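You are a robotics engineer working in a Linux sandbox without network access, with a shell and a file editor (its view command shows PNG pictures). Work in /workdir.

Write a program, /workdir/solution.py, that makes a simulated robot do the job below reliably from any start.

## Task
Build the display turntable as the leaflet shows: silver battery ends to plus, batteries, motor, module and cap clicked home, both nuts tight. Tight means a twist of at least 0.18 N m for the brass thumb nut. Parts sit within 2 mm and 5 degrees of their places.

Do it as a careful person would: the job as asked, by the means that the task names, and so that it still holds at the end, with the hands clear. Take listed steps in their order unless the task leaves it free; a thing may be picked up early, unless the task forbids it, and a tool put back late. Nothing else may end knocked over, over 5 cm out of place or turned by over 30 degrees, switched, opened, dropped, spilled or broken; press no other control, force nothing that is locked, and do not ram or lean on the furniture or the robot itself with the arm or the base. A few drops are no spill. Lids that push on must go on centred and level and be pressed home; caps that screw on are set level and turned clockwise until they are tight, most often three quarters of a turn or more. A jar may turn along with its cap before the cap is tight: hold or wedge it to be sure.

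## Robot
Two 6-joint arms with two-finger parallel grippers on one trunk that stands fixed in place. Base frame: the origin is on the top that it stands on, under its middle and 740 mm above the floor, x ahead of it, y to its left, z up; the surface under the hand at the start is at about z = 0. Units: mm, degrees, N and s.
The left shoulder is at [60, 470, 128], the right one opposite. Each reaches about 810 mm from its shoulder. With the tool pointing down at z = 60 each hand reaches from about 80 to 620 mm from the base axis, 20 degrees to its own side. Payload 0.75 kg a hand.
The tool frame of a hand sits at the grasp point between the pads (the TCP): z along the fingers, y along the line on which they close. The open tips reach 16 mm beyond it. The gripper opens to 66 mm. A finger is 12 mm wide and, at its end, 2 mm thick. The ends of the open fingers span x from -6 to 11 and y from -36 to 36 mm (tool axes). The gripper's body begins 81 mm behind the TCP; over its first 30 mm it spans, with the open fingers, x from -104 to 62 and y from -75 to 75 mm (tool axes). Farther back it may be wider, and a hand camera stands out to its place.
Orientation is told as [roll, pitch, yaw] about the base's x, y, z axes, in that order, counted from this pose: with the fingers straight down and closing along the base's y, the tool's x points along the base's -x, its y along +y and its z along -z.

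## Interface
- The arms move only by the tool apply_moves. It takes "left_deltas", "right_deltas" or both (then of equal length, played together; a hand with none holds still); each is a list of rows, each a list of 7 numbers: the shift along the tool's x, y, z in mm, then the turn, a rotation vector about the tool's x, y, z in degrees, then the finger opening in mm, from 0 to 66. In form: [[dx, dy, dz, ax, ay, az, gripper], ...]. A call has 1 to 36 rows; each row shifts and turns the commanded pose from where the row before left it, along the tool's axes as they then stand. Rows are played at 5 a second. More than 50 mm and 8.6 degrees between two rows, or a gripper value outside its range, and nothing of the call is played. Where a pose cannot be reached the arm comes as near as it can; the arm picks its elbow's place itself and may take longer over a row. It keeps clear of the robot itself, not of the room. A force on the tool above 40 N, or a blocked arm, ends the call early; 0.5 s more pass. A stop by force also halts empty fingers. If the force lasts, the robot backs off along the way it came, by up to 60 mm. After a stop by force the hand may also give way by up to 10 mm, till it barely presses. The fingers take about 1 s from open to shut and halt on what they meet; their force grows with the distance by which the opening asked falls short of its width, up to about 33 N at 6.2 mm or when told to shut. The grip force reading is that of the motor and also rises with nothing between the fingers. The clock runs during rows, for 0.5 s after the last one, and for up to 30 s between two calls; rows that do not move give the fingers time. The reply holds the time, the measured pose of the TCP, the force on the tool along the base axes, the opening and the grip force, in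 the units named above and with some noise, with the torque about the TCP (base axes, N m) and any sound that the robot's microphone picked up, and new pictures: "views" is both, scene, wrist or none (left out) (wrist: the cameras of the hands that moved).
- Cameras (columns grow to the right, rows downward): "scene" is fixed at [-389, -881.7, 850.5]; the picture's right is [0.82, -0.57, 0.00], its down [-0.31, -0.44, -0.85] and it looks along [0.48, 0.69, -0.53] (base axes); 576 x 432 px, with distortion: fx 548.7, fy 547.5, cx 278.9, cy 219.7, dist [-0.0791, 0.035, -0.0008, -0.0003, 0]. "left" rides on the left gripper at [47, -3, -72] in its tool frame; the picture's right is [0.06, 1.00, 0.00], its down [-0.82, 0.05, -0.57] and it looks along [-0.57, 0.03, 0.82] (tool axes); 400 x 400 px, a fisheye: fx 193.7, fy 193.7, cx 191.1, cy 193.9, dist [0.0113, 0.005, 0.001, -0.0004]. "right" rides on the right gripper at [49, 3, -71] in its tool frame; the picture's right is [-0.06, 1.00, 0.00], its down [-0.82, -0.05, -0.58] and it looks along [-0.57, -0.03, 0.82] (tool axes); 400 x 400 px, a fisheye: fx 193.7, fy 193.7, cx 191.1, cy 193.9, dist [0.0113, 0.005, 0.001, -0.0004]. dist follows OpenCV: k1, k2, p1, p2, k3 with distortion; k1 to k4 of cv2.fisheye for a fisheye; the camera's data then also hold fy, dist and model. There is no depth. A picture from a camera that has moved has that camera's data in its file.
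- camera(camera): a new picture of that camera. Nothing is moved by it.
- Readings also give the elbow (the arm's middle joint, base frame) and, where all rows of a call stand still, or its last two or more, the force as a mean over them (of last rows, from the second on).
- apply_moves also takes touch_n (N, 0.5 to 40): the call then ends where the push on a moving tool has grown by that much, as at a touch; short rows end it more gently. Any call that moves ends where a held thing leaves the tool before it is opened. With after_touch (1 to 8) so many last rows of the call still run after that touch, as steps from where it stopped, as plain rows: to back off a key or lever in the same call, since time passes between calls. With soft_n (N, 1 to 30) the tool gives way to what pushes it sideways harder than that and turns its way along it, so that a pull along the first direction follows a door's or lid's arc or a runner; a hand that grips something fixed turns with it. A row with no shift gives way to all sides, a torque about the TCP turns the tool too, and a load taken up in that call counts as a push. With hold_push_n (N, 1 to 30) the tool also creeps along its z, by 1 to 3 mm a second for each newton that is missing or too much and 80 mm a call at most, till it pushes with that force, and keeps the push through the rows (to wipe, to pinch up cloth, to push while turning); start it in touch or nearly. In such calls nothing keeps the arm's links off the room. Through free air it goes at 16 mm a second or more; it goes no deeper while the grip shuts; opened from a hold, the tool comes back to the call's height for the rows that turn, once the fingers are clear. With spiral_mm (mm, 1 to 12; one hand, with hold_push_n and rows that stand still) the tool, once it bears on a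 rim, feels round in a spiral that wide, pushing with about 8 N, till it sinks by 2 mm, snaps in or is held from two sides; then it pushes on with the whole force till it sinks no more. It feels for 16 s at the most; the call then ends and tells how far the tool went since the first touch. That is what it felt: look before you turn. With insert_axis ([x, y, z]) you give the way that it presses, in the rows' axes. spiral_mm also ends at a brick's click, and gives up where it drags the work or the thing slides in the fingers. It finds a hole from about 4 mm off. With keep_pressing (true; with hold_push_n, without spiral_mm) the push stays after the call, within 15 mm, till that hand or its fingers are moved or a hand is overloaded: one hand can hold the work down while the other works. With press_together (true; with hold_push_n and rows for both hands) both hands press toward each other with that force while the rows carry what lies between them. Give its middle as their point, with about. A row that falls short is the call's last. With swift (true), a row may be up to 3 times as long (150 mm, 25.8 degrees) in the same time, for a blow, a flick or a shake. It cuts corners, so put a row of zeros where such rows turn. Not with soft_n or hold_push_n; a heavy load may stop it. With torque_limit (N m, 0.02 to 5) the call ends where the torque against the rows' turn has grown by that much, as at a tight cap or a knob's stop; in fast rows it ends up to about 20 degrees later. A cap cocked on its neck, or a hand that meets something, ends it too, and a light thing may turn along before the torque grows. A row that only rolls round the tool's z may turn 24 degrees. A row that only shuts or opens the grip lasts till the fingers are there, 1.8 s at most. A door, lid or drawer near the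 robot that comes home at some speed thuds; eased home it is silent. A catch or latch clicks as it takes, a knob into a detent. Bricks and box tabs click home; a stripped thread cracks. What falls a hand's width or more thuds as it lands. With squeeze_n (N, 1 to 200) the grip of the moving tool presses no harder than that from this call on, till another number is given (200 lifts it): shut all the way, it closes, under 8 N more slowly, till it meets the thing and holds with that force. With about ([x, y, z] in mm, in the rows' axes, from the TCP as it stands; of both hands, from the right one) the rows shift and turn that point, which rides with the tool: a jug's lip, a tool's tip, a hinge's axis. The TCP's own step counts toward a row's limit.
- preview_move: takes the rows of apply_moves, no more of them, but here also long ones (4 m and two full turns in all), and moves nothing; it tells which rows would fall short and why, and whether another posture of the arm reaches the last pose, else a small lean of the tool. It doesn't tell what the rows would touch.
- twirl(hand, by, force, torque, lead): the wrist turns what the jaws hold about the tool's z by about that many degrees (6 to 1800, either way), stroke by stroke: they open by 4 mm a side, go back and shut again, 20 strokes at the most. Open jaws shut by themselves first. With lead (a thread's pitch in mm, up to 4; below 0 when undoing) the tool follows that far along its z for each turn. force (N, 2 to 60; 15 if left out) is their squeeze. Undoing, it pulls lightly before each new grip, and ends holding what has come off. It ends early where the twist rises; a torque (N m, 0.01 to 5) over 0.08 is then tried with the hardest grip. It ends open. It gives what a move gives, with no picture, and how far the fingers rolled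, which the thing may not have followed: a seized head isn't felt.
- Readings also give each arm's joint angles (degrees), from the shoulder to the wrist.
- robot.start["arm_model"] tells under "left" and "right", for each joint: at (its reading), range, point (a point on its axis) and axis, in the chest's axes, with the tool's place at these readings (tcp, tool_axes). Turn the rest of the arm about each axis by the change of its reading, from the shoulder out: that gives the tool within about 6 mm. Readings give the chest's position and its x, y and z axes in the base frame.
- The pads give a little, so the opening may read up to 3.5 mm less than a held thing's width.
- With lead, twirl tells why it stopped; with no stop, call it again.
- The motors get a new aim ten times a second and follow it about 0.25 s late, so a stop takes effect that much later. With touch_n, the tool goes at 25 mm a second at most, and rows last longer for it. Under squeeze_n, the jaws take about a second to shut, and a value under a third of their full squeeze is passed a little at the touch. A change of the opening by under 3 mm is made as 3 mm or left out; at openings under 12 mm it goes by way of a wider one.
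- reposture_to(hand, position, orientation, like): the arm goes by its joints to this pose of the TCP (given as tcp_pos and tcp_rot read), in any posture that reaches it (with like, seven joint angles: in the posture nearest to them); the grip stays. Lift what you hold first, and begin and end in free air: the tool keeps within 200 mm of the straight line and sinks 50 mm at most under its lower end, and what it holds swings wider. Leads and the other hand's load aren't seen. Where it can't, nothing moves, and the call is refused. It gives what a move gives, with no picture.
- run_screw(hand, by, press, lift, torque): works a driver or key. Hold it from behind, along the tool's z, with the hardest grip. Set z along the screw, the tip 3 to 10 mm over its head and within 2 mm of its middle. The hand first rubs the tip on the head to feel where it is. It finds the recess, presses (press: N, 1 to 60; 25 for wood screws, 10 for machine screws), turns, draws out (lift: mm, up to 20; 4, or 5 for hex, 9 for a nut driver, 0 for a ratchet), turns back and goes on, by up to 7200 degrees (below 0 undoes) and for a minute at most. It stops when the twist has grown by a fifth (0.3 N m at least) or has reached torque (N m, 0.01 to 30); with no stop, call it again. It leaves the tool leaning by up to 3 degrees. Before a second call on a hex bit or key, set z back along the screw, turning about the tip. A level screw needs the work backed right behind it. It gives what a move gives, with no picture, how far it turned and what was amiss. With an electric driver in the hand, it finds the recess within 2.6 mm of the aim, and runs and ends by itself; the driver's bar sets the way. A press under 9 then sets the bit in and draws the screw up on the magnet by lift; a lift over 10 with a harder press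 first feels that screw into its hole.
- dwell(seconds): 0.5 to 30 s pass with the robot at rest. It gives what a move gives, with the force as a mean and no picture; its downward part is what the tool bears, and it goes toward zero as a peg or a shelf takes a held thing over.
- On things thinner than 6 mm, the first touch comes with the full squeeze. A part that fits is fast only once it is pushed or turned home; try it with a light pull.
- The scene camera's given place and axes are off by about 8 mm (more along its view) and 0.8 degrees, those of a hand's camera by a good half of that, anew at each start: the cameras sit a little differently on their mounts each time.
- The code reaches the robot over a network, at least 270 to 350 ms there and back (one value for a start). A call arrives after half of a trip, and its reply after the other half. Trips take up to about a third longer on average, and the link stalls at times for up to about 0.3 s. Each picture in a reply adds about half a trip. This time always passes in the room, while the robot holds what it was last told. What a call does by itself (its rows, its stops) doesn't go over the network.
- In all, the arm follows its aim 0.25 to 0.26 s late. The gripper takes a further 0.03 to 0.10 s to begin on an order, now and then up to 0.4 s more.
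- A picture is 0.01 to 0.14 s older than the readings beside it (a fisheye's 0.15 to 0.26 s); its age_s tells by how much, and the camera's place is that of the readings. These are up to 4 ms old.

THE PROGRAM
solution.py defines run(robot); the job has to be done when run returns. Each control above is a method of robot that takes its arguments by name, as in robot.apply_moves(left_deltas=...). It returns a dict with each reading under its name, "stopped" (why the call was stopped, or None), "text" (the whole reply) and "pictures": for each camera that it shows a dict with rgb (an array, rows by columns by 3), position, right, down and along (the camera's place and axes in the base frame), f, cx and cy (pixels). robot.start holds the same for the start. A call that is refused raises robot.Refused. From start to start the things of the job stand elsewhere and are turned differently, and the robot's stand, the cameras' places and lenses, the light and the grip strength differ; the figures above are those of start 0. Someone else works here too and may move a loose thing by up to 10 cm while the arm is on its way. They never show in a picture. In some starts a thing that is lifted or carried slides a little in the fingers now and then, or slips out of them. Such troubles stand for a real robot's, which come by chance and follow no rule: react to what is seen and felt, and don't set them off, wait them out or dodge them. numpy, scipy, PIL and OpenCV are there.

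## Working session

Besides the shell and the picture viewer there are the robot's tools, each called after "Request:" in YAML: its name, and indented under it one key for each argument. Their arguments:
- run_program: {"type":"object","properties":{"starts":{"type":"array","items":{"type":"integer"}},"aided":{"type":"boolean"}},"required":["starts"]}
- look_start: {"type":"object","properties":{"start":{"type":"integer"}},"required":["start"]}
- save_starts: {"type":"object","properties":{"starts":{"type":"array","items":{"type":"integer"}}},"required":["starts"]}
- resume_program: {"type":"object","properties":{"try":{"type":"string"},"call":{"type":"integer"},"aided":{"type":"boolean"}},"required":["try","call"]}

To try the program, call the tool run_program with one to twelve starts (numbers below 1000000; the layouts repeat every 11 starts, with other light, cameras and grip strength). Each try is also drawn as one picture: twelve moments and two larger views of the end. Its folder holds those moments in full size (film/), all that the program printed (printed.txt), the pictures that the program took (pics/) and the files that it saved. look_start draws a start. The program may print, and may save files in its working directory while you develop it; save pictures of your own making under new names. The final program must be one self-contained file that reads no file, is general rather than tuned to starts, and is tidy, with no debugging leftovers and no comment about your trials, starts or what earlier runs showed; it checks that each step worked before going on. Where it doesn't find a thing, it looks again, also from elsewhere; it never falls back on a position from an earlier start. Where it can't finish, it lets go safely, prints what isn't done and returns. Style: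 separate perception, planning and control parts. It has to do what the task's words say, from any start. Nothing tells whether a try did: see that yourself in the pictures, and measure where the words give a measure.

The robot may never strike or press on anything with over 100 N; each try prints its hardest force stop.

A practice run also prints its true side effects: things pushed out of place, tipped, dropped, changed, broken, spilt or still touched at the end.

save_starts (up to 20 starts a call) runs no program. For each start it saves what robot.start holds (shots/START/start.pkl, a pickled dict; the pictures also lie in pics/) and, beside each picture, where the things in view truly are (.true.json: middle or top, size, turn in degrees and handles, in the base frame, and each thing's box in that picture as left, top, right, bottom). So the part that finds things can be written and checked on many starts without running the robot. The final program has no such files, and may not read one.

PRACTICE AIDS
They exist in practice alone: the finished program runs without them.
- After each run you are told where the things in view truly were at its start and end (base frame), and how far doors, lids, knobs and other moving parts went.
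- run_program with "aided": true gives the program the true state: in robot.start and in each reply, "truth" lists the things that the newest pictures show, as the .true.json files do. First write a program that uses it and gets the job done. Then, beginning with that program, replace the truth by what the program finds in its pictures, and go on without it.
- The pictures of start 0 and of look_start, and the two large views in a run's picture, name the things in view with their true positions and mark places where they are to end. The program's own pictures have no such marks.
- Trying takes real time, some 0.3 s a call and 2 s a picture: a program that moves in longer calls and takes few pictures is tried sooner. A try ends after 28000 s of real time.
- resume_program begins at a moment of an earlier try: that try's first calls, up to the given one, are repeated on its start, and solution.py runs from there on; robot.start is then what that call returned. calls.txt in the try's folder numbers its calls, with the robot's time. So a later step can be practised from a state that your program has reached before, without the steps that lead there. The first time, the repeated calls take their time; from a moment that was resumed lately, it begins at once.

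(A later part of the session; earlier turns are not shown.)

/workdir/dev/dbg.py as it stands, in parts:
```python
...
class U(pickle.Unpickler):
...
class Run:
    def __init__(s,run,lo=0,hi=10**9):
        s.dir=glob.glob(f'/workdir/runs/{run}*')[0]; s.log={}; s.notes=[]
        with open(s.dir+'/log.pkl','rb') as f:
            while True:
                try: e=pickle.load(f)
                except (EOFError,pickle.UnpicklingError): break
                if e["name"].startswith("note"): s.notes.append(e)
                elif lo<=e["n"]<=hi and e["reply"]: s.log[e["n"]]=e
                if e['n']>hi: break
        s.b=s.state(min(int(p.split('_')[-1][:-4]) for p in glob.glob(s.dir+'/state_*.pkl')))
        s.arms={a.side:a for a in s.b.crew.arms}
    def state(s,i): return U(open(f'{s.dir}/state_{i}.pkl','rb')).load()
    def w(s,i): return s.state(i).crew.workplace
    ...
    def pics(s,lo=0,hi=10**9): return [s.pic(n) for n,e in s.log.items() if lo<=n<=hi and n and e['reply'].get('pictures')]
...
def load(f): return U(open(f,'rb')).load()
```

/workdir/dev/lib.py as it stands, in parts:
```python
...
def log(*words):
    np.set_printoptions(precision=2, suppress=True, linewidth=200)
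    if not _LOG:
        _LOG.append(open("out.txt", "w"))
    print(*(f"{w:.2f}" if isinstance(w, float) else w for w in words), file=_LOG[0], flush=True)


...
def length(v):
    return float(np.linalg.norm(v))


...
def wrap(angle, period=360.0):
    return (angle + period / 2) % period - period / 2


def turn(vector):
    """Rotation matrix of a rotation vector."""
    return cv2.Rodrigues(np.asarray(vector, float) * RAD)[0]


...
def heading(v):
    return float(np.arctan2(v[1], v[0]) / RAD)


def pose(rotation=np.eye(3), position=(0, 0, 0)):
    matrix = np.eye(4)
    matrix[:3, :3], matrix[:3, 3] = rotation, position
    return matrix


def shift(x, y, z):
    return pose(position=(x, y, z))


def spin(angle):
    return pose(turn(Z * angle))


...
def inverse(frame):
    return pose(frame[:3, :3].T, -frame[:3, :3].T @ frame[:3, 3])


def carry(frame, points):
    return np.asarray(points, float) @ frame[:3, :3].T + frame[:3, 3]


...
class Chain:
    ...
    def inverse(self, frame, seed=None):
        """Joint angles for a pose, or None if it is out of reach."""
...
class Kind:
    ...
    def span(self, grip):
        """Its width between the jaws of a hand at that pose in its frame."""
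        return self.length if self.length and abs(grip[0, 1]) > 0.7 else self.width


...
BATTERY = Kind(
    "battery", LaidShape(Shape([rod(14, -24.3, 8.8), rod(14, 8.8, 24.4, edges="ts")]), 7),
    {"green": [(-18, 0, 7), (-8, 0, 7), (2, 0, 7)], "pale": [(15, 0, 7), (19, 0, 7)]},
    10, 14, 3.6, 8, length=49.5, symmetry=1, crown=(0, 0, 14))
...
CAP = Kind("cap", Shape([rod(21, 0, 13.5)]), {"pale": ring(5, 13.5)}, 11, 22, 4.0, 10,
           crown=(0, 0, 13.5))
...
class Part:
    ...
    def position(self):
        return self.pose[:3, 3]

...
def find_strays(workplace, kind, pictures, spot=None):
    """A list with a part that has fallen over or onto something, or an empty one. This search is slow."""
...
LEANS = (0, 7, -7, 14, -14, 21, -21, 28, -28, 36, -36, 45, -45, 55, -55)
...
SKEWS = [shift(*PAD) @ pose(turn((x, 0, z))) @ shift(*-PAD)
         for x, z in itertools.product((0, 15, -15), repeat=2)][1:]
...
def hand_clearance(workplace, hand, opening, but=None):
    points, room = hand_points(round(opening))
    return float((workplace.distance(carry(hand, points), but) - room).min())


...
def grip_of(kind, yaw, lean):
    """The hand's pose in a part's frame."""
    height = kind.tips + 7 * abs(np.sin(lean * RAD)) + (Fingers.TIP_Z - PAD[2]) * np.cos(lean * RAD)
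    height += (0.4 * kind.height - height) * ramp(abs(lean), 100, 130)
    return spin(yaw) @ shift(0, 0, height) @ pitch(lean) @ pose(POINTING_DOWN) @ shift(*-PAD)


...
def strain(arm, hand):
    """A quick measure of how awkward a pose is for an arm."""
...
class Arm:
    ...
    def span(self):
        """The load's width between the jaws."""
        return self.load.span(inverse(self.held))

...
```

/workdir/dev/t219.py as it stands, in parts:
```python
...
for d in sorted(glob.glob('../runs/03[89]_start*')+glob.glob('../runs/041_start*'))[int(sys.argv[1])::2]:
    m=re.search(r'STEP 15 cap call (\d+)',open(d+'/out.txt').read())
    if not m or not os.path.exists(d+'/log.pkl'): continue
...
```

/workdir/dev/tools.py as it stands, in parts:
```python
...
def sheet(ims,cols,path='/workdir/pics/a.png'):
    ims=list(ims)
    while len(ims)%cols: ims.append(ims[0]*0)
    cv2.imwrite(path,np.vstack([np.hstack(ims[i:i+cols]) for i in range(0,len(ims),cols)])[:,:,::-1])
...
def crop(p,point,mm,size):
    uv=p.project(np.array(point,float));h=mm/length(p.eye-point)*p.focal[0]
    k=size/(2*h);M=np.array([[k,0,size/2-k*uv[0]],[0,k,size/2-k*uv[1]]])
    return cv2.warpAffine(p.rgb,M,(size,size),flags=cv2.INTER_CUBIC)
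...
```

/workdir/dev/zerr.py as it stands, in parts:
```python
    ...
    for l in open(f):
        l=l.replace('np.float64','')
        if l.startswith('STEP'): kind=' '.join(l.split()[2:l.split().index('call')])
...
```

```bash
cd /workdir; grep -H "tight travel" runs/04[35]*/out.txt runs/039*/out.txt | sed 's/runs\///; s/\/out.txt//' | awk '{print $1,$4, $(NF-2),$(NF-1),$NF}' | sort -k2 -n | head -40 | paste - - ; cat > dev/pecks.py <<'E'
import glob,sys,collections
D=collections.defaultdict(list)
for f in sorted(sum((glob.glob(f'/workdir/runs/{r}*/out.txt') for r in sys.argv[1:]),[])):
    k=None; n=0; downs=[]
    for l in list(open(f))+['STEP x x']:
        if l.startswith('STEP'):
            if k: D[k].append((len(downs),f.split('/')[-2],downs))
            k=' '.join(l.split('call')[0].split()[2:]); downs=[]
        if l.startswith('  down'): downs.append(round(float(l.split()[1]),1))
for k,v in D.items():
    print(k,sorted(collections.Counter(n for n,_,_ in v).items()))
    if k in('top plate','nut','white gear','platter'):
        for n,r,d in v:
            if n>(3 if k!='platter' else 4): print('    ',r,d)
E
python3 dev/pecks.py 039 040 041 043 045
```

```text
039_start46: 15.00 106.36 32.00 10.25	039_start46: 15.00 106.48 32.00 10.25
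039_start46: 15.00 106.54 32.00 10.25	039_start46: 15.00 106.60 32.00 10.25
039_start46: 15.00 106.61 32.00 10.25	043_start88: 15.00 1088.93 8.83 7.83
043_start88: 15.00 456.00 16.82 15.82	045_start97: 15.00 380.81 10.11 9.11
043_start81: 15.77 149.08 3.47 14.24	045_start92: 16.92 148.85 3.72 14.28
039_start48: 17.18 148.80 3.78 14.28	045_start99: 31.34 214.29 6.89 15.94
039_start44: 34.16 215.54 7.51 15.84	043_start88: 34.26 214.42 7.54 15.80
039_start55: 34.82 214.68 7.66 15.79	045_start97: 41.54 244.34 3.01 5.26
039_start46: 55.87 86.81 10.82 10.72	045_start96: 56.68 295.56 11.29 18.07
039_start46: 56.78 86.81 11.21 11.31	039_start55: 58.90 187.13 12.96 13.97
039_start46: 59.14 86.81 11.42 11.30	039_start46: 59.50 71.61 11.80 10.88
039_start46: 59.50 71.71 11.71 10.71	039_start46: 59.50 72.14 11.80 11.38
039_start46: 59.50 72.30 11.80 11.16	045_start99: 62.38 185.63 13.72 15.43
043_start88: 62.53 186.73 13.76 14.93	039_start46: 63.82 86.84 12.50 12.40
039_start48: 65.43 139.15 14.11 14.16	043_start81: 66.07 139.58 14.40 14.55
039_start44: 67.82 186.85 14.92 16.54	045_start92: 68.37 139.37 14.66 14.64
039_start52: 74.49 193.56 12.28 9.64	039_start45: 75.16 207.00 15.05 14.05
045_start97: 75.26 276.07 13.04 12.04	043_start85: 75.31 216.42 10.01 10.29
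039_start52: 75.63 218.43 10.44 10.73	039_start52: 76.86 203.68 14.61 13.61
039_start52: 79.49 286.77 17.49 25.36	045_start96: 80.75 286.32 17.77 22.95
battery [(0, 1), (1, 103)]
module [(0, 1), (1, 45), (2, 5), (3, 1)]
motor [(0, 7), (1, 45)]
white gear [(1, 37), (2, 7), (4, 2), (6, 2), (9, 1), (10, 1)]
     041_start78 [14.9, 16.0, 15.6, 15.7, 15.9, 0.3]
     043_start84 [14.5, 14.5, 14.1, -0.4]
     043_start86 [14.3, 14.7, 15.8, 15.5, 14.8, -0.0]
     043_start89 [15.7, 14.7, 16.0, 15.5, 14.5, 8.8, 8.2, 6.5, -1.9]
     045_start101 [14.5, 15.2, 15.5, 15.7, 15.5, 14.7, 14.8, 14.5, 14.7, -0.5]
     045_start95 [14.3, 16.0, 15.6, -0.2]
yellow gear [(1, 41), (2, 5), (4, 2), (5, 1)]
blue gear [(1, 43), (2, 4), (4, 1), (7, 1)]
red gear [(1, 40), (2, 4), (4, 2), (5, 1), (6, 1), (11, 1)]
top plate [(1, 42), (2, 3), (4, 2), (9, 1), (10, 1)]
     040_start64 [13.0, 6.9, 7.1, -0.2]
     041_start75 [14.1, 13.6, 13.8, 0.0]
     043_start86 [13.9, 13.7, 14.1, 7.4, 14.3, 7.4, 13.9, 7.6, 0.1]
     045_start97 [13.6, 13.9, 14.1, 7.1, 14.2, 7.4, 7.0, 7.6, 13.8, -0.1]
nut [(1, 89), (2, 5), (3, 2), (4, 1), (8, 1)]
     045_start97 [9.5, 9.2, 8.6, 8.5, 7.8, 7.9, 7.2, 6.9]
     045_start98 [6.9, 7.0, 10.6, 6.7]
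ball [(0, 1), (1, 139), (2, 2), (3, 1), (4, 2)]
platter [(1, 47), (9, 1)]
     045_start96 [28.1, 19.5, 19.9, 19.6, 19.9, 19.6, 19.9, 19.6, 0.5]
cap [(0, 1), (1, 44), (2, 1), (9, 1), (15, 1)]
```

```bash
cd /workdir; awk '/^STEP 15/{f=1} f' runs/045_start99/out.txt | grep -v "glide\|push \|miss\|inhand" | sed 's/np.float64//g' | cut -c1-200 | head -24; echo; awk '/^STEP 0/{f=1} /^STEP 2/{f=0} f' runs/045_start100/out.txt | grep  "STEP\|inspect\|strays\|PLAN" | sed 's/np.float64//g' | cut -c1-200 | head -20; for r in 039_start45 040_start56 040_start67 041_start78 043_start89; do echo $r; awk '/^STEP 0/{f=1} /^STEP 2/{f=0} f' runs/$r/out.txt | grep  "inspect\|PLAN\|TROUB" | sed 's/np.float64//g' | cut -c1-140 | grep -A1 "\[2[0-2].\.., 19\|\[2[0-2].\.., 20\|TROUB" | head -6; done
```

```text
STEP 15 cap call 1168 sim 2491.90 wall 1765.40 cpu 158.69
  inspect right [('cap', [459.3, -131.1, 9.2], 73, (0.39))]
  strays [([470.0, -121.0, 8.0], 90, (0.49)), ([470.0, -121.0, 9.0], 90, (0.49)), ([470.0, -121.0, 8.0], 90, (0.49))]
  hole 70.33 [68.63 72.97 77.67]
PLAN cap right inf False None
TROUBLE no way to grip the cap is free
  inspect right []
  strays [([471.0, -135.0, 11.0], 88, (0.49)), ([471.0, -134.0, 10.0], 80, (0.48)), ([469.0, -121.0, 13.0], 100, (0.48))]
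  hole 93.00 [90.87 95.93 99.5 ]
PLAN cap right inf False None
TROUBLE no way to grip the cap is free
  inspect right []
  strays [([469.0, -121.0, 13.0], 100, (0.5)), ([469.0, -121.0, 13.0], 100, (0.48)), ([471.0, -134.0, 10.0], 80, (0.48))]
  hole 77.67 [76.87 79.57 82.67]
PLAN cap right inf False None
TROUBLE no way to grip the cap is free
  inspect right [('cap', [470.3, -123.8, -1.1], 0, (0.36))]
  strays [([469.0, -121.0, 13.0], 100, (0.53)), ([471.0, -134.0, 11.0], 80, (0.52)), ([471.0, -134.0, 11.0], 80, (0.52))]
  hole 79.00 [76.77 80.13 84.  ]
PLAN cap right inf False None
TROUBLE no way to grip the cap is free
  inspect right [('cap', [471.0, -124.8, 0.1], 0, (0.38))]
  strays [([471.0, -134.0, 10.0], 81, (0.51)), ([471.0, -134.0, 10.0], 81, (0.51)), ([469.0, -121.0, 12.0], 99, (0.51))]
  hole 87.67 [85.3  88.23 91.67]

STEP 0 battery call 45 sim 179.30 wall 125.47 cpu 23.85
  inspect left [('battery', [302.3, 252.3, 9.6], 0, (0.67)), ('battery', [197.9, 199.5, -1.3], 0, (0.53)), ('nut', [252.6, 142.7, 8.9], 0, (0.74)), ('ball', [229.9, 305.2, 12.3], 0, (0.48)), ('ball', 
  strays [([198.0, 200.0, -1.0], 1, (0.52)), ([198.0, 200.0, -1.0], 4, (0.52)), ([198.0, 200.0, -1.0], 2, (0.52))]
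PLAN battery left inf False None
  inspect left [('battery', [200.8, 201.3, 2.4], 0, (0.62)), ('battery', [303.0, 251.6, 9.8], 0, (0.6)), ('ball', [230.1, 304.9, 10.1], 0, (0.62)), ('ball', [239.9, 241.2, 10.3], 0, (0.53))]
PLAN battery left 1.32 (7.0, 14) None
  inspect left [('battery', [300.9, 253.0, 9.1], 0, (0.66)), ('battery', [199.8, 199.5, 0.6], 0, (0.59)), ('ball', [240.0, 241.7, 11.4], 0, (0.6)), ('ball', [230.0, 306.6, 9.7], 0, (0.52))]
PLAN battery left 1.32 (7.0, 14) None
STEP 1 battery call 107 sim 347.50 wall 247.60 cpu 44.54
  inspect left [('battery', [197.8, 199.4, -1.9], 0, (0.59)), ('nut', [253.0, 142.3, 8.0], 0, (0.75)), ('ball', [230.7, 306.9, 9.9], 0, (0.55)), ('ball', [240.0, 242.6, 8.6], 0, (0.43))]
PLAN battery left inf False None
  inspect left [('battery', [198.2, 199.8, -0.9], 0, (0.56)), ('nut', [252.8, 143.2, 9.4], 0, (0.74)), ('ball', [240.4, 242.8, 11.1], 0, (0.48)), ('ball', [232.8, 308.4, 9.9], 0, (0.46)), ('ball', [20
PLAN battery left inf False None
  inspect left [('battery', [197.9, 199.6, -1.0], 0, (0.58)), ('nut', [252.7, 142.6, 8.9], 0, (0.73)), ('ball', [231.3, 307.2, 10.2], 0, (0.56)), ('ball', [240.0, 242.6, 9.3], 0, (0.51)), ('ball', [20
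PLAN battery left inf False None
  inspect left [('battery', [198.1, 199.8, -1.3], 0, (0.52)), ('nut', [253.0, 142.6, 8.7], 0, (0.76)), ('ball', [240.4, 242.7, 10.4], 0, (0.51)), ('ball', [230.4, 305.6, 12.6], 0, (0.47)), ('ball', [2
  strays [([198.0, 200.0, -1.0], 1, (0.52)), ([199.0, 200.0, -1.0], 3, (0.51)), ([198.0, 200.0, -1.0], 1, (0.51))]
PLAN battery left inf False None
  inspect left [('battery', [198.2, 199.7, -1.1], 0, (0.55)), ('nut', [252.7, 143.0, 9.1], 0, (0.76)), ('ball', [231.4, 306.6, 9.9], 0, (0.53)), ('ball', [240.2, 242.8, 10.2], 0, (0.47)), ('ball', [20
PLAN battery left inf False None
039_start45
  inspect left [('battery', [302.8, 251.7, 9.6], 0, (0.63)), ('battery', [200.3, 201.1, 2.4], 0, (0.6)), ('ball', [239.7, 240.9, 9.7], 0, (0
PLAN battery left 1.32 (7.0, 14) None
040_start56
  inspect left [('battery', [302.9, 251.4, 9.4], 0, (0.68)), ('battery', [200.1, 200.5, 2.1], 0, (0.65)), ('ball', [229.9, 305.2, 10.9], 0, 
PLAN battery left 1.33 (7.0, 14) None
040_start67
041_start78
043_start89
  inspect left [('battery', [302.9, 251.4, 9.3], 0, (0.66)), ('battery', [200.1, 200.3, 1.8], 0, (0.59)), ('ball', [230.0, 304.9, 10.2], 0, 
PLAN battery left 1.32 (6.0, 14) None
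```

```bash
cd /workdir/dev; grep -n "class Fingers" -A62 ../src/30_perception.py ../src/15_chain.py ../src/10_geometry.py | cut -d- -f3- | head -75; cat > t233.py <<'E'
from dbg import *
import lib; lib.log=lambda *a:None
R=Run('045_start100',0,1); b=R.state(1); w=b.crew.workplace; arm=b.crew.arms[0]; arm.meets_own_body=lambda f:False
part=[p for p in w.loose if p.kind is BATTERY][0]; print(part.position, heading(part.pose[:3,0]), carry(inverse(w.mat),part.position), w.mat[:3,3], [ (p.kind.name,p.position.round()) for p in w.loose if length(p.position-part.position)<90])
for z in (part.position[2],-1.3):
  part.pose[2,3]=z
  if z==-1.3: part.pose[:2,3]=198,199.6
  for yaw in (0,90,180,270):
    print(yaw,[round(hand_clearance(w,part.pose@grip_of(BATTERY,yaw,lean),BATTERY.span(grip_of(BATTERY,yaw,0))+9,part),1) for lean in LEANS[:9]], [round(strain(arm,part.pose@grip_of(BATTERY,yaw,lean)),1) for lean in LEANS[:3]])
  for yaw in (0,90,180,270):
    g=grip_of(BATTERY,yaw,0); print(yaw,[round(hand_clearance(w,part.pose@g@s,BATTERY.span(g)+9,part),1) for s in SKEWS])
E
python3 t233.py | sed 's/np.float64//g'
```

```text
../src/10_geometry.py:265:class Fingers:
    """The two wedge-shaped fingers, in the tool's frame."""

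    # Cross-sections: z, least and greatest x, and inner and outer y beyond half the opening.
    SECTIONS = np.array([[16.0, -1.6, 8.6, -0.1, 1.5],
                         [-24.0, -16.7, 16.2, 4.2, 19.5],
                         [-48.0, -23.0, 29.0, 3.5, 27.0],
                         [-70.0, -24.0, 29.0, 3.0, 29.0]])
    TIP_Z = 16.0
    PAD = np.array([1.5, 0.0, 12.0])  # the point between them that takes a part's middle
    TIP = np.array([3.5, 0.0, TIP_Z])  # the point with which they press when shut
    grain, swell = 0.0, 0.001

    def __init__(self, opening):
        self.opening = opening

    def section(self, z):
        table = self.SECTIONS[::-1]
        low_x, high_x, inner, outer = (np.interp(z, table[:, 0], table[:, k]) for k in range(1, 5))
        return low_x, high_x, inner + self.opening / 2, outer + self.opening / 2

    def hides(self, eye, points, margin):
        z = np.r_[np.arange(16.0 + margin / 2, -24, -1.5), np.arange(-24.0, -70, -1.5)][:, None]
        low_x, high_x, inner, outer = self.section(z)
        way = points - eye
        share = (z - eye[2]) / np.where(abs(way[:, 2]) < 1e-6, 1e-6, way[:, 2])
        x, y = eye[0] + share * way[:, 0], abs(eye[1] + share * way[:, 1])
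        grow = margin * np.clip(share, 0.4, 1)
        inside = (x > low_x - grow) & (x < high_x + grow) & (y > inner - grow) & (y < outer + grow)
        return (inside & (share > 0) & (share < 1)).any(0)

    def contour(self, eye):
        """The outline of the fingers' ends, in the form that Shape.contour gives."""
        rows = []
        for side in (1, -1):
            corners = np.array([(x, side * y, z) for z in self.SECTIONS[:2, 0]
                                for x in self.section(z)[:2] for y in self.section(z)[2:]])
            seen = corners - eye
            hull = cv2.convexHull(np.float32(seen[:, :2] / seen[:, 2:]), returnPoints=False).ravel()
            for a, b in zip(hull, np.roll(hull, 1)):
                edge = corners[b] - corners[a]
                if min(a, b) < 4 and length(edge) > 5:
                    shares = np.linspace(0.1, 0.9 if length(edge) < 20 else 0.8, 14)
                    points = corners[a] + (shares if a < 4 else 1 - shares)[:, None] * edge
                    rows += [(p, unit(edge), p - corners.mean(0)) for p in points]
        rows = np.array(rows)
        return rows[:, 0], rows[:, 1], rows[:, 2], np.zeros(len(rows), int)

    def surface(self):
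        """Points on the fingers, for clearance checks."""
        points = []
        for z in np.r_[np.arange(16.0, -10, -4), np.arange(-14.0, -71, -7)]:
            low_x, high_x, inner, outer = self.section(z)
            xs, ys = (np.linspace(a, b, int((b - a) / 7) + 2)
                      for a, b in ((min(low_x, -5), high_x), (inner, outer)))
            points += [(x, side * y, z) for side in (1, -1) for x in xs for y in ys
                       if x in xs[[0, -1]] or y in ys[[0, -1]]]
        return np.array(points)
[199.78 199.54   0.57] -87.5980676610433 [-157.07   88.77    0.57] [358.14 113.1    0.  ] [('ball', array([201., 173.,  -0.])), ('nut', array([253., 143.,   9.])), ('battery', array([200., 200.,   1.])), ('ball', array([240., 242.,  11.]))]
0 [-4.3, -4.3, -4.3, -4.2, -4.3, -4.2, -4.4, -4.1, -4.4] [0.0, 0.2, 0.2]
90 [-2.6, -2.8, -2.8, -3.1, -3.1, -7.1, -3.2, -5.0, -2.9] [0.2, 0.4, 0.4]
180 [-4.4, -4.3, -4.4, -4.2, -4.4, -4.1, -4.4, -4.1, -4.4] [2.1, 2.2, 2.3]
270 [-2.7, -2.8, -2.8, -3.0, -3.2, -2.9, -3.4, -2.6, -7.8] [0.6, 0.8, 0.8]
0 [-4.4, -4.3, -4.5, -5.9, -7.0, -1.3, -1.5, -1.5]
90 [-4.3, -4.4, -2.0, -5.4, -2.1, -2.8, -2.3, -5.6]
180 [-4.4, -4.3, -1.3, -1.5, -1.5, -7.2, -4.7, -4.7]
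270 [-4.3, -4.4, -4.0, -2.3, -5.7, -2.6, -5.5, -2.2]
0 [-5.3, -5.3, -5.2, -5.3, -5.0, -5.3, -5.0, -5.3, -5.0] [0.0, 0.2, 0.2]
90 [-3.4, -3.8, -3.4, -3.4, -3.1, -7.6, -2.7, -6.4, -3.2] [0.2, 0.4, 0.4]
180 [-5.3, -5.2, -5.3, -5.0, -5.3, -5.0, -5.3, -5.0, -5.3] [2.1, 2.3, 2.3]
270 [-3.1, -3.1, -3.1, -2.8, -3.1, -2.9, -3.2, -3.3, -7.7] [0.6, 0.8, 0.8]
0 [-5.8, -5.8, -6.3, -6.2, -8.8, -3.1, -3.1, -3.2]
90 [-5.6, -5.7, -3.9, -6.0, -4.0, -4.0, -4.2, -6.4]
180 [-5.8, -5.8, -3.1, -3.2, -3.1, -6.3, -6.2, -6.2]
270 [-5.9, -5.7, -4.0, -4.2, -6.3, -3.9, -6.1, -4.0]
```

```bash
cd /workdir/dev; cat > t234.py <<'E'
from dbg import *
import lib; lib.log=lambda *a:None
R=Run('045_start99',1168,1185); b=R.state(15); w=b.crew.workplace; arm=b.crew.arms[1]; arm.meets_own_body=lambda f:False
ps=R.pics(1168,1176); print([(p.n,p.side,p.eye.round()) for p in ps]); print([t for t in ps[0].truth if 'cap' in t['name']], w.mat[:3,3])
w.loose=[]
part=find_strays(w,CAP,ps[:2],np.array([465.,-128,11]))[0]; print(part.position,part.pose[:3,2],carry(inverse(w.mat),part.middle))
sheet([crop(p,part.middle,50,300) for p in ps[:4]],4)
for flip in (0,1):
  if flip: part.pose=part.pose@shift(0,0,13.5)@pose(turn(X*180))
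  for yaw in np.arange(24)*15:
    x_up,y_up,z_up=(part.pose@spin(yaw))[2,:3]
    if abs(y_up)>0.72 or x_up>0.3: continue
    tilt=heading((z_up,-x_up))%360
    H=[part.pose@grip_of(CAP,yaw,wrap(lean-tilt)) for lean in LEANS[:11]]
    print(yaw,round(y_up,2),[round(hand_clearance(w,h,31,part),1) for h in H],[round(strain(arm,h),1) for h in H])
E
python3 t234.py | sed 's/np.float64//g'
```

```text
[(1168, 'left', array([256.,  93., 285.])), (1170, 'right', array([ 416., -179.,  157.])), (1171, 'right', array([ 487., -171.,  155.])), (1172, 'right', array([ 467., -210.,  118.])), (1173, 'right', array([ 479., -167.,  174.])), (1174, 'right', array([ 412., -150.,  146.])), (1175, 'right', array([ 468., -209.,  122.])), (1176, 'right', array([ 479., -167.,  177.]))]
[{'name': 'silver centre cap', 'centre': [474.0, -128.0, 11.0], 'size': [22.0, 22.0, 13.0], 'yaw': 6.0, 'tilt': 90, 'foot_top_z': [-2.0, 24.0]}] [308.53 109.2    0.  ]
[ 461.37 -130.9     5.72] [0.91 0.08 0.41] [ 164.43 -239.54   11.22]
0 -0.03 [-37.7, -53.4, -22.0, -56.9, -5.8, -50.9, 1.6, -55.9, 0.2, -54.4, -1.2] [0.5, 2.1, 0.3, inf, 0.8, inf, 1.8, inf, 3.1, inf, 5.1]
15 0.21 [-28.5, -43.5, -17.4, -52.8, -1.1, -55.1, 2.2, -54.5, 1.4, -55.6, -1.1] [0.6, 1.2, 0.8, 3.3, 1.3, inf, 2.3, inf, 3.6, inf, 5.6]
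30 0.43 [-25.4, -38.6, -11.3, -47.2, -0.4, -53.5, -1.1, -55.8, -1.8, -56.8, -5.8] [2.5, 2.9, 2.7, 4.6, 3.3, 7.9, 4.1, inf, 5.4, inf, 7.3]
45 0.62 [-22.3, -34.3, -10.4, -46.2, -2.9, -54.8, -3.7, -57.8, -12.1, -54.8, -14.4] [5.8, 6.4, 6.0, 8.6, 6.4, inf, 7.3, inf, 8.4, inf, 10.1]
315 -0.67 [-53.7, -55.3, -56.5, -56.4, -57.5, -53.4, -56.7, -56.8, -53.0, -54.7, -36.6] [inf, inf, inf, inf, inf, inf, inf, inf, inf, inf, 14.9]
330 -0.48 [-57.4, -55.8, -57.5, -56.1, -49.3, -54.0, -33.5, -53.2, -17.6, -56.0, -10.9] [inf, inf, inf, inf, inf, inf, 7.0, inf, 6.9, inf, 8.0]
345 -0.27 [-55.8, -57.5, -39.7, -54.5, -23.1, -53.0, -6.2, -55.1, -0.9, -55.1, -2.7] [4.1, inf, 2.6, inf, 2.1, inf, 2.7, inf, 4.0, inf, 6.0]
0 0.03 [-7.2, -2.3, -14.1, -3.7, -28.9, -4.0, -46.2, -4.1, -56.3, -4.0, -52.4] [1.2, 1.2, 2.5, 1.8, 5.1, 2.7, inf, 4.1, inf, 6.1, inf]
15 0.27 [-17.5, -3.4, -31.2, -2.7, -48.2, -3.9, -57.0, -5.3, -51.2, -11.9, -51.8] [4.2, 2.8, inf, 2.6, inf, 3.5, inf, 4.8, inf, 6.7, inf]
30 0.48 [-41.6, -28.5, -56.8, -15.1, -56.1, -5.8, -54.3, -11.5, -55.7, -25.4, -51.3] [inf, inf, inf, 7.7, inf, 7.0, inf, 7.2, inf, 8.6, inf]
45 0.67 [-55.9, -57.2, -55.6, -46.6, -54.0, -34.5, -56.1, -26.0, -54.5, -40.5, -54.0] [inf, inf, inf, inf, inf, inf, inf, inf, inf, 14.5, inf]
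315 -0.62 [-3.5, -4.5, -3.9, -5.7, -13.4, -11.4, -25.0, -21.5, -37.8, -36.7, -52.9] [10.3, 10.4, 10.7, 10.9, 12.6, 11.6, inf, 12.7, inf, 14.4, inf]
330 -0.43 [-0.9, -2.1, -8.3, -3.4, -15.1, -4.3, -26.0, -11.7, -43.5, -21.0, -54.0] [5.1, 5.2, 5.3, 5.8, 6.7, 6.6, 9.7, 7.8, inf, 9.7, inf]
345 -0.21 [-0.9, -2.2, -8.9, -3.6, -21.7, -4.0, -33.0, -3.9, -48.7, -11.7, -52.0] [2.1, 2.3, 2.5, 2.8, 4.3, 3.7, 7.5, 5.1, inf, 7.0, inf]
```

View /workdir/pics/a.png

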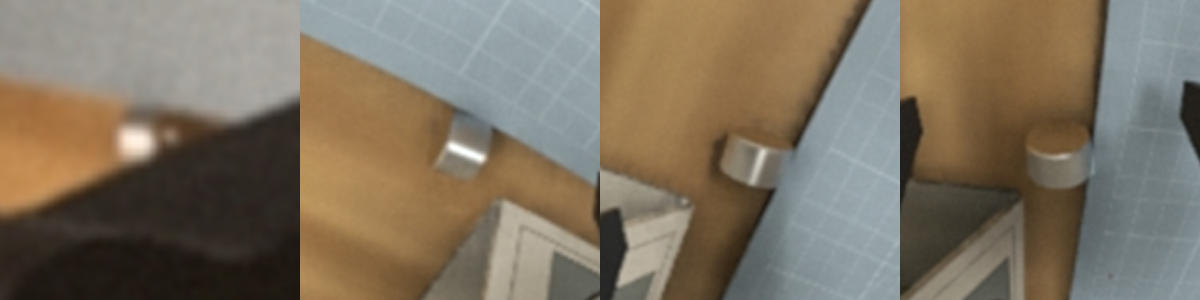

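```bash
cd /workdir/dev; cat > t235.py <<'E'
from dbg import *
import sys
for run in sys.argv[1:]:
    d=glob.glob(f'/workdir/runs/{run}*')[0]; last=None; out=[]
    with open(d+'/log.pkl','rb') as f:
        while True:
            try: e=pickle.load(f)
            except Exception: break
            r=e.get('reply') or {}
            for t in (r.get('truth') or []) if isinstance(r,dict) else []:
                if 'cap' in t['name'] and 'centre cap' in t['name']:
                    v=(tuple(t['centre']),t['yaw'],t['tilt'])
                    if last is None or length(np.subtract(v[0],last[0]))>1.5: out.append((e['n'],v)); last=v
    print(run,out[:7])
E
python3 t235.py 045_start99 043_start88 039_start44 039_start55 041_start77; grep "^STEP\|^LOST" ../runs/045_start99/out.txt | cut -c1-60 | tr '\n' ';'
```

```text
045_start99 [(0, ((476.0, -141.0, 11.0), 87.0, 90)), (1092, ((474.0, -128.0, 11.0), 6.0, 90))]
043_start88 [(0, ((476.0, -141.0, 11.0), 87.0, 90)), (1101, ((477.0, -142.0, 38.0), 89.0, 89)), (1102, ((263.0, -48.0, 51.0), -63.0, 96)), (1103, ((231.0, -44.0, 46.0), -86.0, 95)), (1104, ((228.0, -45.0, 39.0), -86.0, 95)), (1105, ((228.0, -45.0, 36.0), -86.0, 95)), (1106, ((228.0, -45.0, 33.0), -85.0, 95))]
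039_start44 [(0, ((476.0, -141.0, 11.0), 87.0, 90)), (943, ((476.0, -148.0, 11.0), 104.0, 85)), (1107, ((476.0, -149.0, 41.0), 103.0, 85)), (1108, ((194.0, -14.0, 52.0), -17.0, 90)), (1109, ((191.0, -16.0, 41.0), -15.0, 89)), (1110, ((191.0, -16.0, 38.0), -15.0, 89)), (1111, ((192.0, -16.0, 35.0), -15.0, 89))]
039_start55 [(0, ((476.0, -141.0, 11.0), 87.0, 90)), (1211, ((475.0, -143.0, 39.0), 88.0, 90)), (1212, ((272.0, -48.0, 54.0), -65.0, 97)), (1213, ((239.0, -42.0, 49.0), -87.0, 96)), (1214, ((238.0, -43.0, 39.0), -87.0, 95)), (1215, ((237.0, -43.0, 36.0), -87.0, 95)), (1217, ((237.0, -44.0, 32.0), -87.0, 95))]
041_start77 [(0, ((476.0, -141.0, 11.0), 87.0, 90)), (1103, ((477.0, -141.0, 41.0), 88.0, 90)), (1104, ((241.0, -43.0, 52.0), 37.0, 90)), (1105, ((240.0, -45.0, 39.0), 37.0, 89)), (1106, ((240.0, -45.0, 37.0), 37.0, 89)), (1107, ((240.0, -45.0, 34.0), 37.0, 89)), (1108, ((240.0, -44.0, 32.0), 37.0, 89))]
STEP 0 battery call 47 sim 185.40 wall 151.26 cpu 28.27;LOST battery [291.82 181.47 139.93] [-16.66  74.95   0.  ];STEP 1 battery call 178 sim 410.90 wall 289.16 cpu 54.23;STEP 2 module call 245 sim 553.00 wall 391.24 cpu 69.56;STEP 3 motor call 282 sim 625.80 wall 451.05 cpu 73.41;LOST motor [259.87 250.6  145.42] [-48.69 141.97   0.43];STEP 4 white gear call 391 sim 849.00 wall 613.97 cpu 100.46;STEP 5 yellow gear call 432 sim 931.10 wall 675.18 cpu 102.1;STEP 6 blue gear call 480 sim 1024.50 wall 747.00 cpu 103.77;STEP 7 red gear call 525 sim 1109.90 wall 814.26 cpu 105.41;STEP 8 top plate call 597 sim 1247.40 wall 900.26 cpu 108.53;LOST top plate [352.52 190.24 155.04] [43.73 81.21 -0.08];STEP 9 nut call 669 sim 1398.00 wall 1001.57 cpu 116.33;LOST nut [257.   200.34 126.88] [-51.8   92.28  -0.08];STEP 10 nut call 807 sim 1707.50 wall 1249.66 cpu 120.68;STEP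 11 ball call 938 sim 1990.40 wall 1453.61 cpu 123.44;STEP 12 ball call 971 sim 2058.40 wall 1494.69 cpu 126.82;STEP 13 ball call 1037 sim 2178.50 wall 1564.06 cpu 131.40;STEP 14 platter call 1073 sim 2280.20 wall 1634.08 cpu 151.5;LOST platter [ 347.08 -131.49  154.55] [  37.01 -242.27   -0;STEP 15 cap call 1168 sim 2491.90 wall 1765.40 cpu 158.69;
```

```bash
cd /workdir/dev; cat > t236.py <<'E'
import glob,re
rows=[]
for f in sorted(sum((glob.glob(f'/workdir/runs/{r}*/out.txt') for r in ('039','040','041','043','045')),[])):
    cur=None; step=None
    for l in list(open(f))+['STEP x x']:
        if l.startswith('STEP'): step=l.split()[1]
        if l.startswith(('STEP','PLAN')):
            if cur and cur['downs']: rows.append(cur)
            cur=None
        if l.startswith('PLAN nut') and l.strip().endswith('None'):
            cur=dict(run=f.split('/')[-2],step=step,lean=float(re.search(r'\((?:np.float64\()?([\d.]+)',l).group(1)),side=l.split()[2],posts=[],downs=[],bad=False)
        if cur:
            if l.startswith('  post'): cur['posts'].append((float(l.split()[-2]),int(l.split()[-1])))
            if l.startswith('  down'): cur['downs'].append(round(float(l.split()[1]),1))
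            if l.startswith('NOT SEATED'): cur['bad']=True
print(len(rows))
import collections
print(collections.Counter((round(r['lean']/7)*7, r['posts'][0][0]>0.33 and r['posts'][0][1]>24, len(r['downs'])>1 or r['bad']) for r in rows))
for r in rows:
    if len(r['downs'])>1 or r['bad'] or r['posts'][0][1]<25: print(r['run'],r['step'],r['side'],r['lean'],r['posts'][:3],r['downs'],r['bad'])
print(sorted(r['downs'][-1] for r in rows if not r['bad'])[-25:]); print(sorted(d for r in rows for d in r['downs'][:-1]))
E
python3 t236.py
```

```text
Traceback (most recent call last):
  File "/workdir/dev/t236.py", line 11, in <module>
    cur=dict(run=f.split('/')[-2],step=step,lean=float(re.search(r'\((?:np.float64\()?([\d.]+)',l).group(1)),side=l.split()[2],posts=[],downs=[],bad=False)
                                                       ^^^^^^^^^^^^^^^^^^^^^^^^^^^^^^^^^^^^^^^^^^^^^^^^^
AttributeError: 'NoneType' object has no attribute 'group'
```

```bash
cd /workdir/dev; sed -i "s/and l.strip().endswith('None')/and l.strip().endswith(') None')/" t236.py; python3 t236.py
```

```text
100
Counter({(0, True, False): 39, (7, True, False): 20, (14, True, False): 5, (21, True, False): 5, (28, True, False): 5, (21, False, False): 4, (7, False, False): 3, (28, False, False): 3, (14, False, True): 3, (7, False, True): 3, (0, False, False): 2, (35, True, False): 2, (0, True, True): 2, (21, False, True): 1, (7, True, True): 1, (14, False, False): 1, (28, False, True): 1})
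039_start47 10 right 7.0 [(0.43, 19)] [3.9] False
040_start62 10 left 28.0 [(0.0, 0)] [5.1] False
040_start63 9 left 0.0 [(0.52, 9)] [6.4] False
040_start64 9 left 21.0 [(0.0, 0)] [5.8] False
041_start70 10 right 28.0 [(0.0, 0)] [4.1] False
041_start73 10 left 21.0 [(0.0, 0), (0.0, 0)] [9.2, 5.5] False
041_start75 9 left 13.0 [(0.44, 15), (0.0, 0)] [9.7, 5.8] False
041_start78 9 left 7.0 [(0.49, 115), (0.51, 110)] [9.9, 6.0] False
043_start80 10 right 7.0 [(0.0, 0)] [5.8] True
043_start80 10 right 0.0 [(0.35, 33), (0.61, 36)] [8.8, 5.1] False
043_start90 9 left 28.0 [(0.0, 0)] [5.7] False
043_start90 10 right 14.0 [(0.28, 115), (0.31, 115), (0.3, 115)] [9.4, 9.3, 5.2] False
045_start101 10 right 27.0 [(0.0, 0), (0.0, 0)] [8.2, 5.2] False
045_start97 9 left 14.0 [(0.0, 0), (0.0, 0), (0.0, 0)] [9.5, 9.2, 8.6, 8.5, 7.8, 7.9, 7.2, 6.9] True
045_start97 10 left 7.0 [(0.05, 106)] [2.5] True
045_start97 10 left 7.0 [(0.12, 108)] [3.5] True
045_start98 9 left 0.0 [(0.74, 69), (0.75, 70), (0.78, 58)] [6.9, 7.0, 10.6, 6.7] False
[5.8, 5.8, 5.8, 5.8, 5.9, 5.9, 6.0, 6.0, 6.0, 6.0, 6.0, 6.0, 6.1, 6.2, 6.2, 6.2, 6.2, 6.3, 6.4, 6.4, 6.4, 6.5, 6.6, 6.7, 6.8]
[6.9, 7.0, 7.2, 7.8, 7.9, 8.2, 8.5, 8.6, 8.8, 9.2, 9.2, 9.3, 9.4, 9.5, 9.7, 9.9, 10.6]
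```

```bash
cd /workdir/dev; cat > t237.py <<'E'
from dbg import *
Zs=[]
for d in sorted(glob.glob('/workdir/runs/043*')+glob.glob('/workdir/runs/045*')):
    row=[]
    for i in range(16):
        try: w=U(open(f'{d}/state_{i}.pkl','rb')).load().crew.workplace; row.append(w.chassis[2,3]-w.mat[2,3])
        except Exception: row.append(np.nan)
    Zs.append(row); print(d[-3:],' '.join(f'{z:5.1f}' for z in row))
E
python3 t237.py
```

```text
t79   0.0  -0.1   0.2  -0.2   0.0   0.2   0.3  -0.0  -0.1  -0.1  -0.0  -0.1  -0.7  -0.4  -0.3  -0.4
t80   0.0   0.1  -0.1  -0.2  -0.1   0.1   0.2  -0.0  -0.1  -0.1   0.2   0.6  -0.4  -0.2  -0.1  -0.2
t81   0.0  -0.0   0.4  -0.0   0.3   0.0  -0.0  -0.1   0.2   0.2   1.2   0.1   0.4   0.7   0.8   0.6
t82   0.0  -0.2   0.1  -0.2  -0.2   0.2   0.2   0.1   0.0   0.0   0.6   0.2  -0.6  -0.5  -0.4  -0.5
t83   0.0  -0.2  -0.2  -0.5  -0.1   0.3   0.3  -0.1  -0.1  -0.1   0.2   0.3  -0.0  -0.4   0.1   0.2
t84   0.0  -0.1  -0.2  -0.2   0.3   0.1  -0.2   0.1   0.0   0.0   0.3  -0.3  -0.2  -0.1   0.1  -0.1
t85   0.0  -0.1   0.0  -0.2   0.1   0.1  -0.0  -0.1   0.1   0.1   0.7  -0.3  -0.3   0.3   0.4   0.2
t86   0.0   0.1  -0.2  -0.2   0.3  -0.2  -0.1  -0.1  -0.1   0.0   0.4   0.0  -0.2   0.4   0.5   0.3
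t87   0.0  -0.0   0.1  -0.3   nan   nan   nan   nan   nan   nan   nan   nan   nan   nan   nan   nan
t88   0.0   0.0   0.2  -0.1  -0.0  -0.2  -0.0   0.0   0.1   0.1   0.7   0.1  -0.4   0.2   0.0  -0.0
t89   0.0   0.3   0.2   0.0  -0.1  -0.1  -0.3  -0.4  -0.0  -0.0   0.7  -0.2  -0.3   0.1  -0.3  -0.3
t90   0.0  -0.1   0.1  -0.1   0.1   0.3   0.1  -0.0  -0.1  -0.1  -0.1  -0.2  -0.6  -0.5  -0.2  -0.4
100   0.0   0.2   0.2   0.0  -0.2  -0.1  -0.4  -0.4   0.0   0.0   0.9  -0.5  -0.2  -0.1  -0.3  -0.2
101   0.0  -0.3   0.3  -0.4   0.0   0.1   0.2   0.1  -0.0  -0.0   0.9   0.6  -0.2   0.2   0.2   0.1
t91   0.0   0.2  -0.0  -0.2   0.1  -0.0   0.1  -0.0  -0.1  -0.1   0.1   0.3  -0.4  -0.5  -0.2  -0.1
t92   0.0  -0.2   0.1  -0.0   0.2   0.3   0.1  -0.0   0.1   0.1   1.0   0.6  -0.0   0.3   0.4   0.5
t93   0.0  -0.0   0.1  -0.3  -0.3  -0.0   0.1  -0.1  -0.1  -0.1   0.6   0.1  -0.5  -0.4  -0.5  -0.5
t94   0.0   0.1  -0.1  -0.2   0.3   0.3   0.1  -0.1  -0.1  -0.1   0.4   0.1  -0.4  -0.3  -0.1  -0.5
t95   0.0  -0.1  -0.1  -0.3   0.2  -0.0  -0.3  -0.0   0.1   0.1   0.2  -0.3  -0.1   0.1   0.2   0.0
t96   0.0   0.0   0.1  -0.3   0.1  -0.1   0.0  -0.2   0.1   0.1   0.7  -0.0  -0.3   0.3   0.1   0.1
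t97   0.0  -0.2  -0.2  -0.3   0.1  -0.2  -0.1  -0.2  -0.2  -0.2   0.9   0.9   nan   nan   nan   nan
t98   0.0  -0.1   0.1  -0.1   0.3   0.1   0.4   0.2  -0.1  -0.1   0.5   0.7  -0.0  -0.3   0.1  -0.1
t99   0.0  -0.1   0.2  -0.4   0.1  -0.2   0.0  -0.2   0.1   0.1   0.6  -0.1  -0.3   0.2   0.1   0.1
```

```bash
cd /workdir/dev; cat > t238.py <<'E'
import glob,re,numpy as np
from dbg import *
good=[];bad=[]
for f in sorted(sum((glob.glob(f'/workdir/runs/{r}*/out.txt') for r in ('039','040','041','043','045')),[])):
    if '045_start97' in f and 0: continue
    d=f[:-8]; z=None; L=[]
    for l in list(open(f))+['STEP 0 x']:
        if l.startswith(('STEP','PLAN')):
            if L:
                for h,zz in L[:-1]: bad.append((round(h+zz,1),h,d[-3:]))
                (bad if ns else good).append((round(sum(L[-1]),1),L[-1][0],d[-3:]))
            L=[]; ns=False; on=l.startswith('PLAN nut') and l.strip().endswith(') None')
        if l.startswith('STEP'):
            i=int(l.split()[1]); z=None
            if i in (9,10): w=U(open(f'{d}/state_{i}.pkl','rb')).load().crew.workplace; z=w.chassis[2,3]-w.mat[2,3]
        if z is None: continue
        if l.startswith('  chassis'):
            v=[float(x) for x in l.replace('[',' ').replace(']',' ').split()[1:]]
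            if v[6]>0.42 and v[7]>120: z+=v[2]
        if l.startswith('  down') and on: L.append((round(float(l.split()[1]),1),z))
        if l.startswith('NOT SEATED'): ns=True
print(np.percentile([g[0] for g in good],[0,10,50,90,100]).round(1), np.std([g[0] for g in good]).round(2), np.std([g[1] for g in good]).round(2))
print([tuple(map(str,g)) for g in sorted(good)[-10:]]); print([tuple(map(str,g)) for g in sorted(bad)])
E
python3 t238.py | tr -d "'"
```

```text
[2.7 5.2 5.8 6.4 7.2] 0.61 0.69
[(6.4, 6.6, t72), (6.5, 6.1, t63), (6.5, 6.2, t88), (6.5, 6.4, t49), (6.6, 6.0, t78), (6.7, 6.2, t89), (6.7, 6.4, t63), (6.7, 6.8, t80), (7.1, 6.5, t98), (7.2, 6.7, t98)]
[(3.4, 2.5, t97), (4.4, 3.5, t97), (6.0, 5.8, t80), (6.8, 6.9, t98), (7.2, 7.0, t98), (9.1, 8.2, 101), (9.3, 7.8, t97), (9.4, 7.2, t97), (9.4, 8.6, t97), (9.5, 6.9, t97), (9.5, 8.8, t80), (9.5, 9.4, t90), (9.6, 7.9, t97), (9.6, 9.2, t73), (9.6, 9.2, t97), (9.6, 9.3, t90), (9.7, 8.5, t97), (9.7, 9.5, t97), (9.8, 9.7, t75), (10.1, 9.9, t78), (11.0, 10.6, t98)]
```

```bash
cd /workdir; for r in 045_start101 043_start89 043_start86; do echo == $r; awk '/^STEP 4/{f=1} /^STEP 5/{f=0} f' runs/$r/out.txt | grep "PLAN\|pic \|  at\|  down\|chassis\|SLID\|TROUB" | sed 's/np.float64//g; s/\[(\[/[/; s/ERR right white gear//' | cut -c1-150 | head -26; done
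```

```text
== 045_start101
PLAN white gear right 0.02 (0.0, 13) None
    pic 462 held [ 1.77 -0.01 20.25] tilt 1.00 w 12.00 [336.0, -32.0, 100.0], 0)] | 0.07 -0.14 -0.60 0.09 -0.14
  chassis [-0.12  0.16 -0.04  0.01  0.02 -0.07] 0.69 263
  at [-0.87 -1.26 17.67]
  at [-0.66 -0.57 16.47]
  down 14.53 
    pic 481 held [ 1.77 -0.01 20.25] tilt 0.51 w 11.80 [333.0, -32.0, 86.0], 2)] | -0.31 -0.44 -0.55 0.54 0.05
  chassis [-0.17  0.08  0.08  0.02  0.02  0.04] 0.68 266
  at [ 0.08 -0.59 17.28]
  down 15.22 
    pic 494 held [ 1.77 -0.01 20.25] tilt 0.09 w 11.80 [332.0, -31.0, 90.0], 2)] | -0.11 0.23 0.17 -0.02 0.25
  chassis [ 0.2   0.39 -0.04  0.03 -0.01  0.1 ] 0.69 216
  at [-0.69 -0.57 17.35]
  down 15.47 
    pic 507 held [ 1.77 -0.01 20.25] tilt 0.32 w 11.70 [334.0, -32.0, 85.0], 3)] | -0.24 -0.16 -0.46 0.29 -0.02
  chassis [-0.2   0.12 -0.1   0.04  0.   -0.01] 0.68 212
  at [ 0.08  0.51 17.54]
  down 15.69 
    pic 519 held [ 1.77 -0.01 20.25] tilt 0.59 w 11.70 [334.0, -30.0, 95.0], 2)] | -0.01 -0.83 0.34 0.72 -0.41
  chassis [ 0.24 -0.35  0.06  0.02  0.01 -0.09] 0.69 260
  at [-0.62 -0.18 16.57]
  down 15.51 
    pic 531 held [ 1.77 -0.01 20.25] tilt 0.40 w 11.70 [332.0, -34.0, 86.0], 3)] | -0.25 0.32 -0.53 -0.16 0.38
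  chassis [ 0.22  0.22  0.04  0.04  0.01 -0.03] 0.68 266
  at [-0.44  0.01 16.53]
  down 14.66 
== 043_start89
PLAN white gear right 2.92 (14.0, 13) None
    pic 313 held [ 3.67 -0.02 21.88] tilt 0.29 w 12.40 [338.0, 71.0, 88.0], 1)] 
  chassis [ 0.24 -0.76 -0.17  0.04 -0.02 -0.09] 0.70 314
  at [ 0.16 -0.41 17.23]
  down 15.72 
    pic 325 held [ 3.67 -0.02 21.88] tilt 0.02 w 12.40 [335.0, 70.0, 91.0], 1)] 
  chassis [-0.21 -0.02  0.04  0.04 -0.01  0.07] 0.72 312
  at [ 0.33 -0.16 17.83]
  down 14.71 
    pic 339 held [ 3.67 -0.02 21.88] tilt 0.42 w 12.40 [334.0, 71.0, 93.0], 2)] 
  chassis [ 0.03  0.21 -0.03  0.04  0.    0.02] 0.69 318
  at [ 0.14  0.02 16.14]
  down 15.99 
    pic 354 held [ 3.67 -0.02 21.88] tilt 0.10 w 12.20 [336.0, 69.0, 86.0], 3)] 
  chassis [ 0.13 -0.1   0.07  0.03 -0.01 -0.03] 0.70 308
  at [ 0.71  0.36 18.05]
  down 15.50 
    pic 369 held [ 3.67 -0.02 21.88] tilt 0.17 w 11.80 [334.0, 71.0, 91.0], 11)] 
  chassis [-0.02  0.01 -0.02  0.06  0.   -0.02] 0.71 316
  at [-0.01  0.44 17.55]
  down 14.53 
    pic 383 held [ 3.67 -0.02 21.88] tilt 0.44 w 11.80 [335.0, 69.0, 81.0], 11)] 
  chassis [-0.13  0.05 -0.03  0.04 -0.01 -0.01] 0.70 297
  at [ 0.83  1.41 15.3 ]
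  at [-0.36  0.11 18.09]
  down 8.85 
== 043_start86
PLAN white gear right 3.75 (13.0, 13) None
    pic 292 held [ 3.49  0.02 22.3 ] tilt 0.96 w 11.90 [338.0, 70.0, 99.0], 1)] 
  chassis [ 0.33 -0.05 -0.33 -0.03  0.02 -0.01] 0.67 324
  at [ 0.68 -1.33 33.21]
  at [-0.26  1.24 16.36]
  at [-0.58 -0.73 16.  ]
  down 14.33 
    pic 323 held [ 3.49  0.02 22.3 ] tilt 0.46 w 11.90 [335.0, 72.0, 91.0], 0)] 
  chassis [-0.09 -0.15 -0.04 -0.01 -0.03  0.08] 0.68 311
  at [-0.49  0.14 17.87]
  down 14.70 
    pic 340 held [ 3.49  0.02 22.3 ] tilt 0.35 w 11.90 [335.0, 71.0, 94.0], 1)] 
  chassis [ 0.13  0.18  0.02 -0.03 -0.03 -0.07] 0.65 310
  at [-0.32 -0.13 20.84]
  down 15.79 
    pic 357 held [ 3.49  0.02 22.3 ] tilt 0.30 w 11.90 [335.0, 70.0, 87.0], 2)] 
  chassis [ 0.01 -0.03  0.09  0.   -0.03 -0.02] 0.66 301
  at [-0.27  1.24 30.46]
  at [-0.14  0.11 31.03]
  down 15.53 
    pic 380 held [ 3.49  0.02 22.3 ] tilt 0.55 w 11.90 [333.0, 72.0, 94.0], 1)] 
  chassis [-0.03  0.09 -0.08 -0.01 -0.02  0.06] 0.67 314
  at [-0.01 -0.19 17.14]
  down 14.78 
    pic 396 held [ 3.49  0.02 22.3 ] tilt 0.34 w 11.90 [334.0, 69.0, 88.0], 2)] 
  chassis [ 0.11 -0.16  0.01 -0.01 -0.02 -0.03] 0.66 297
```

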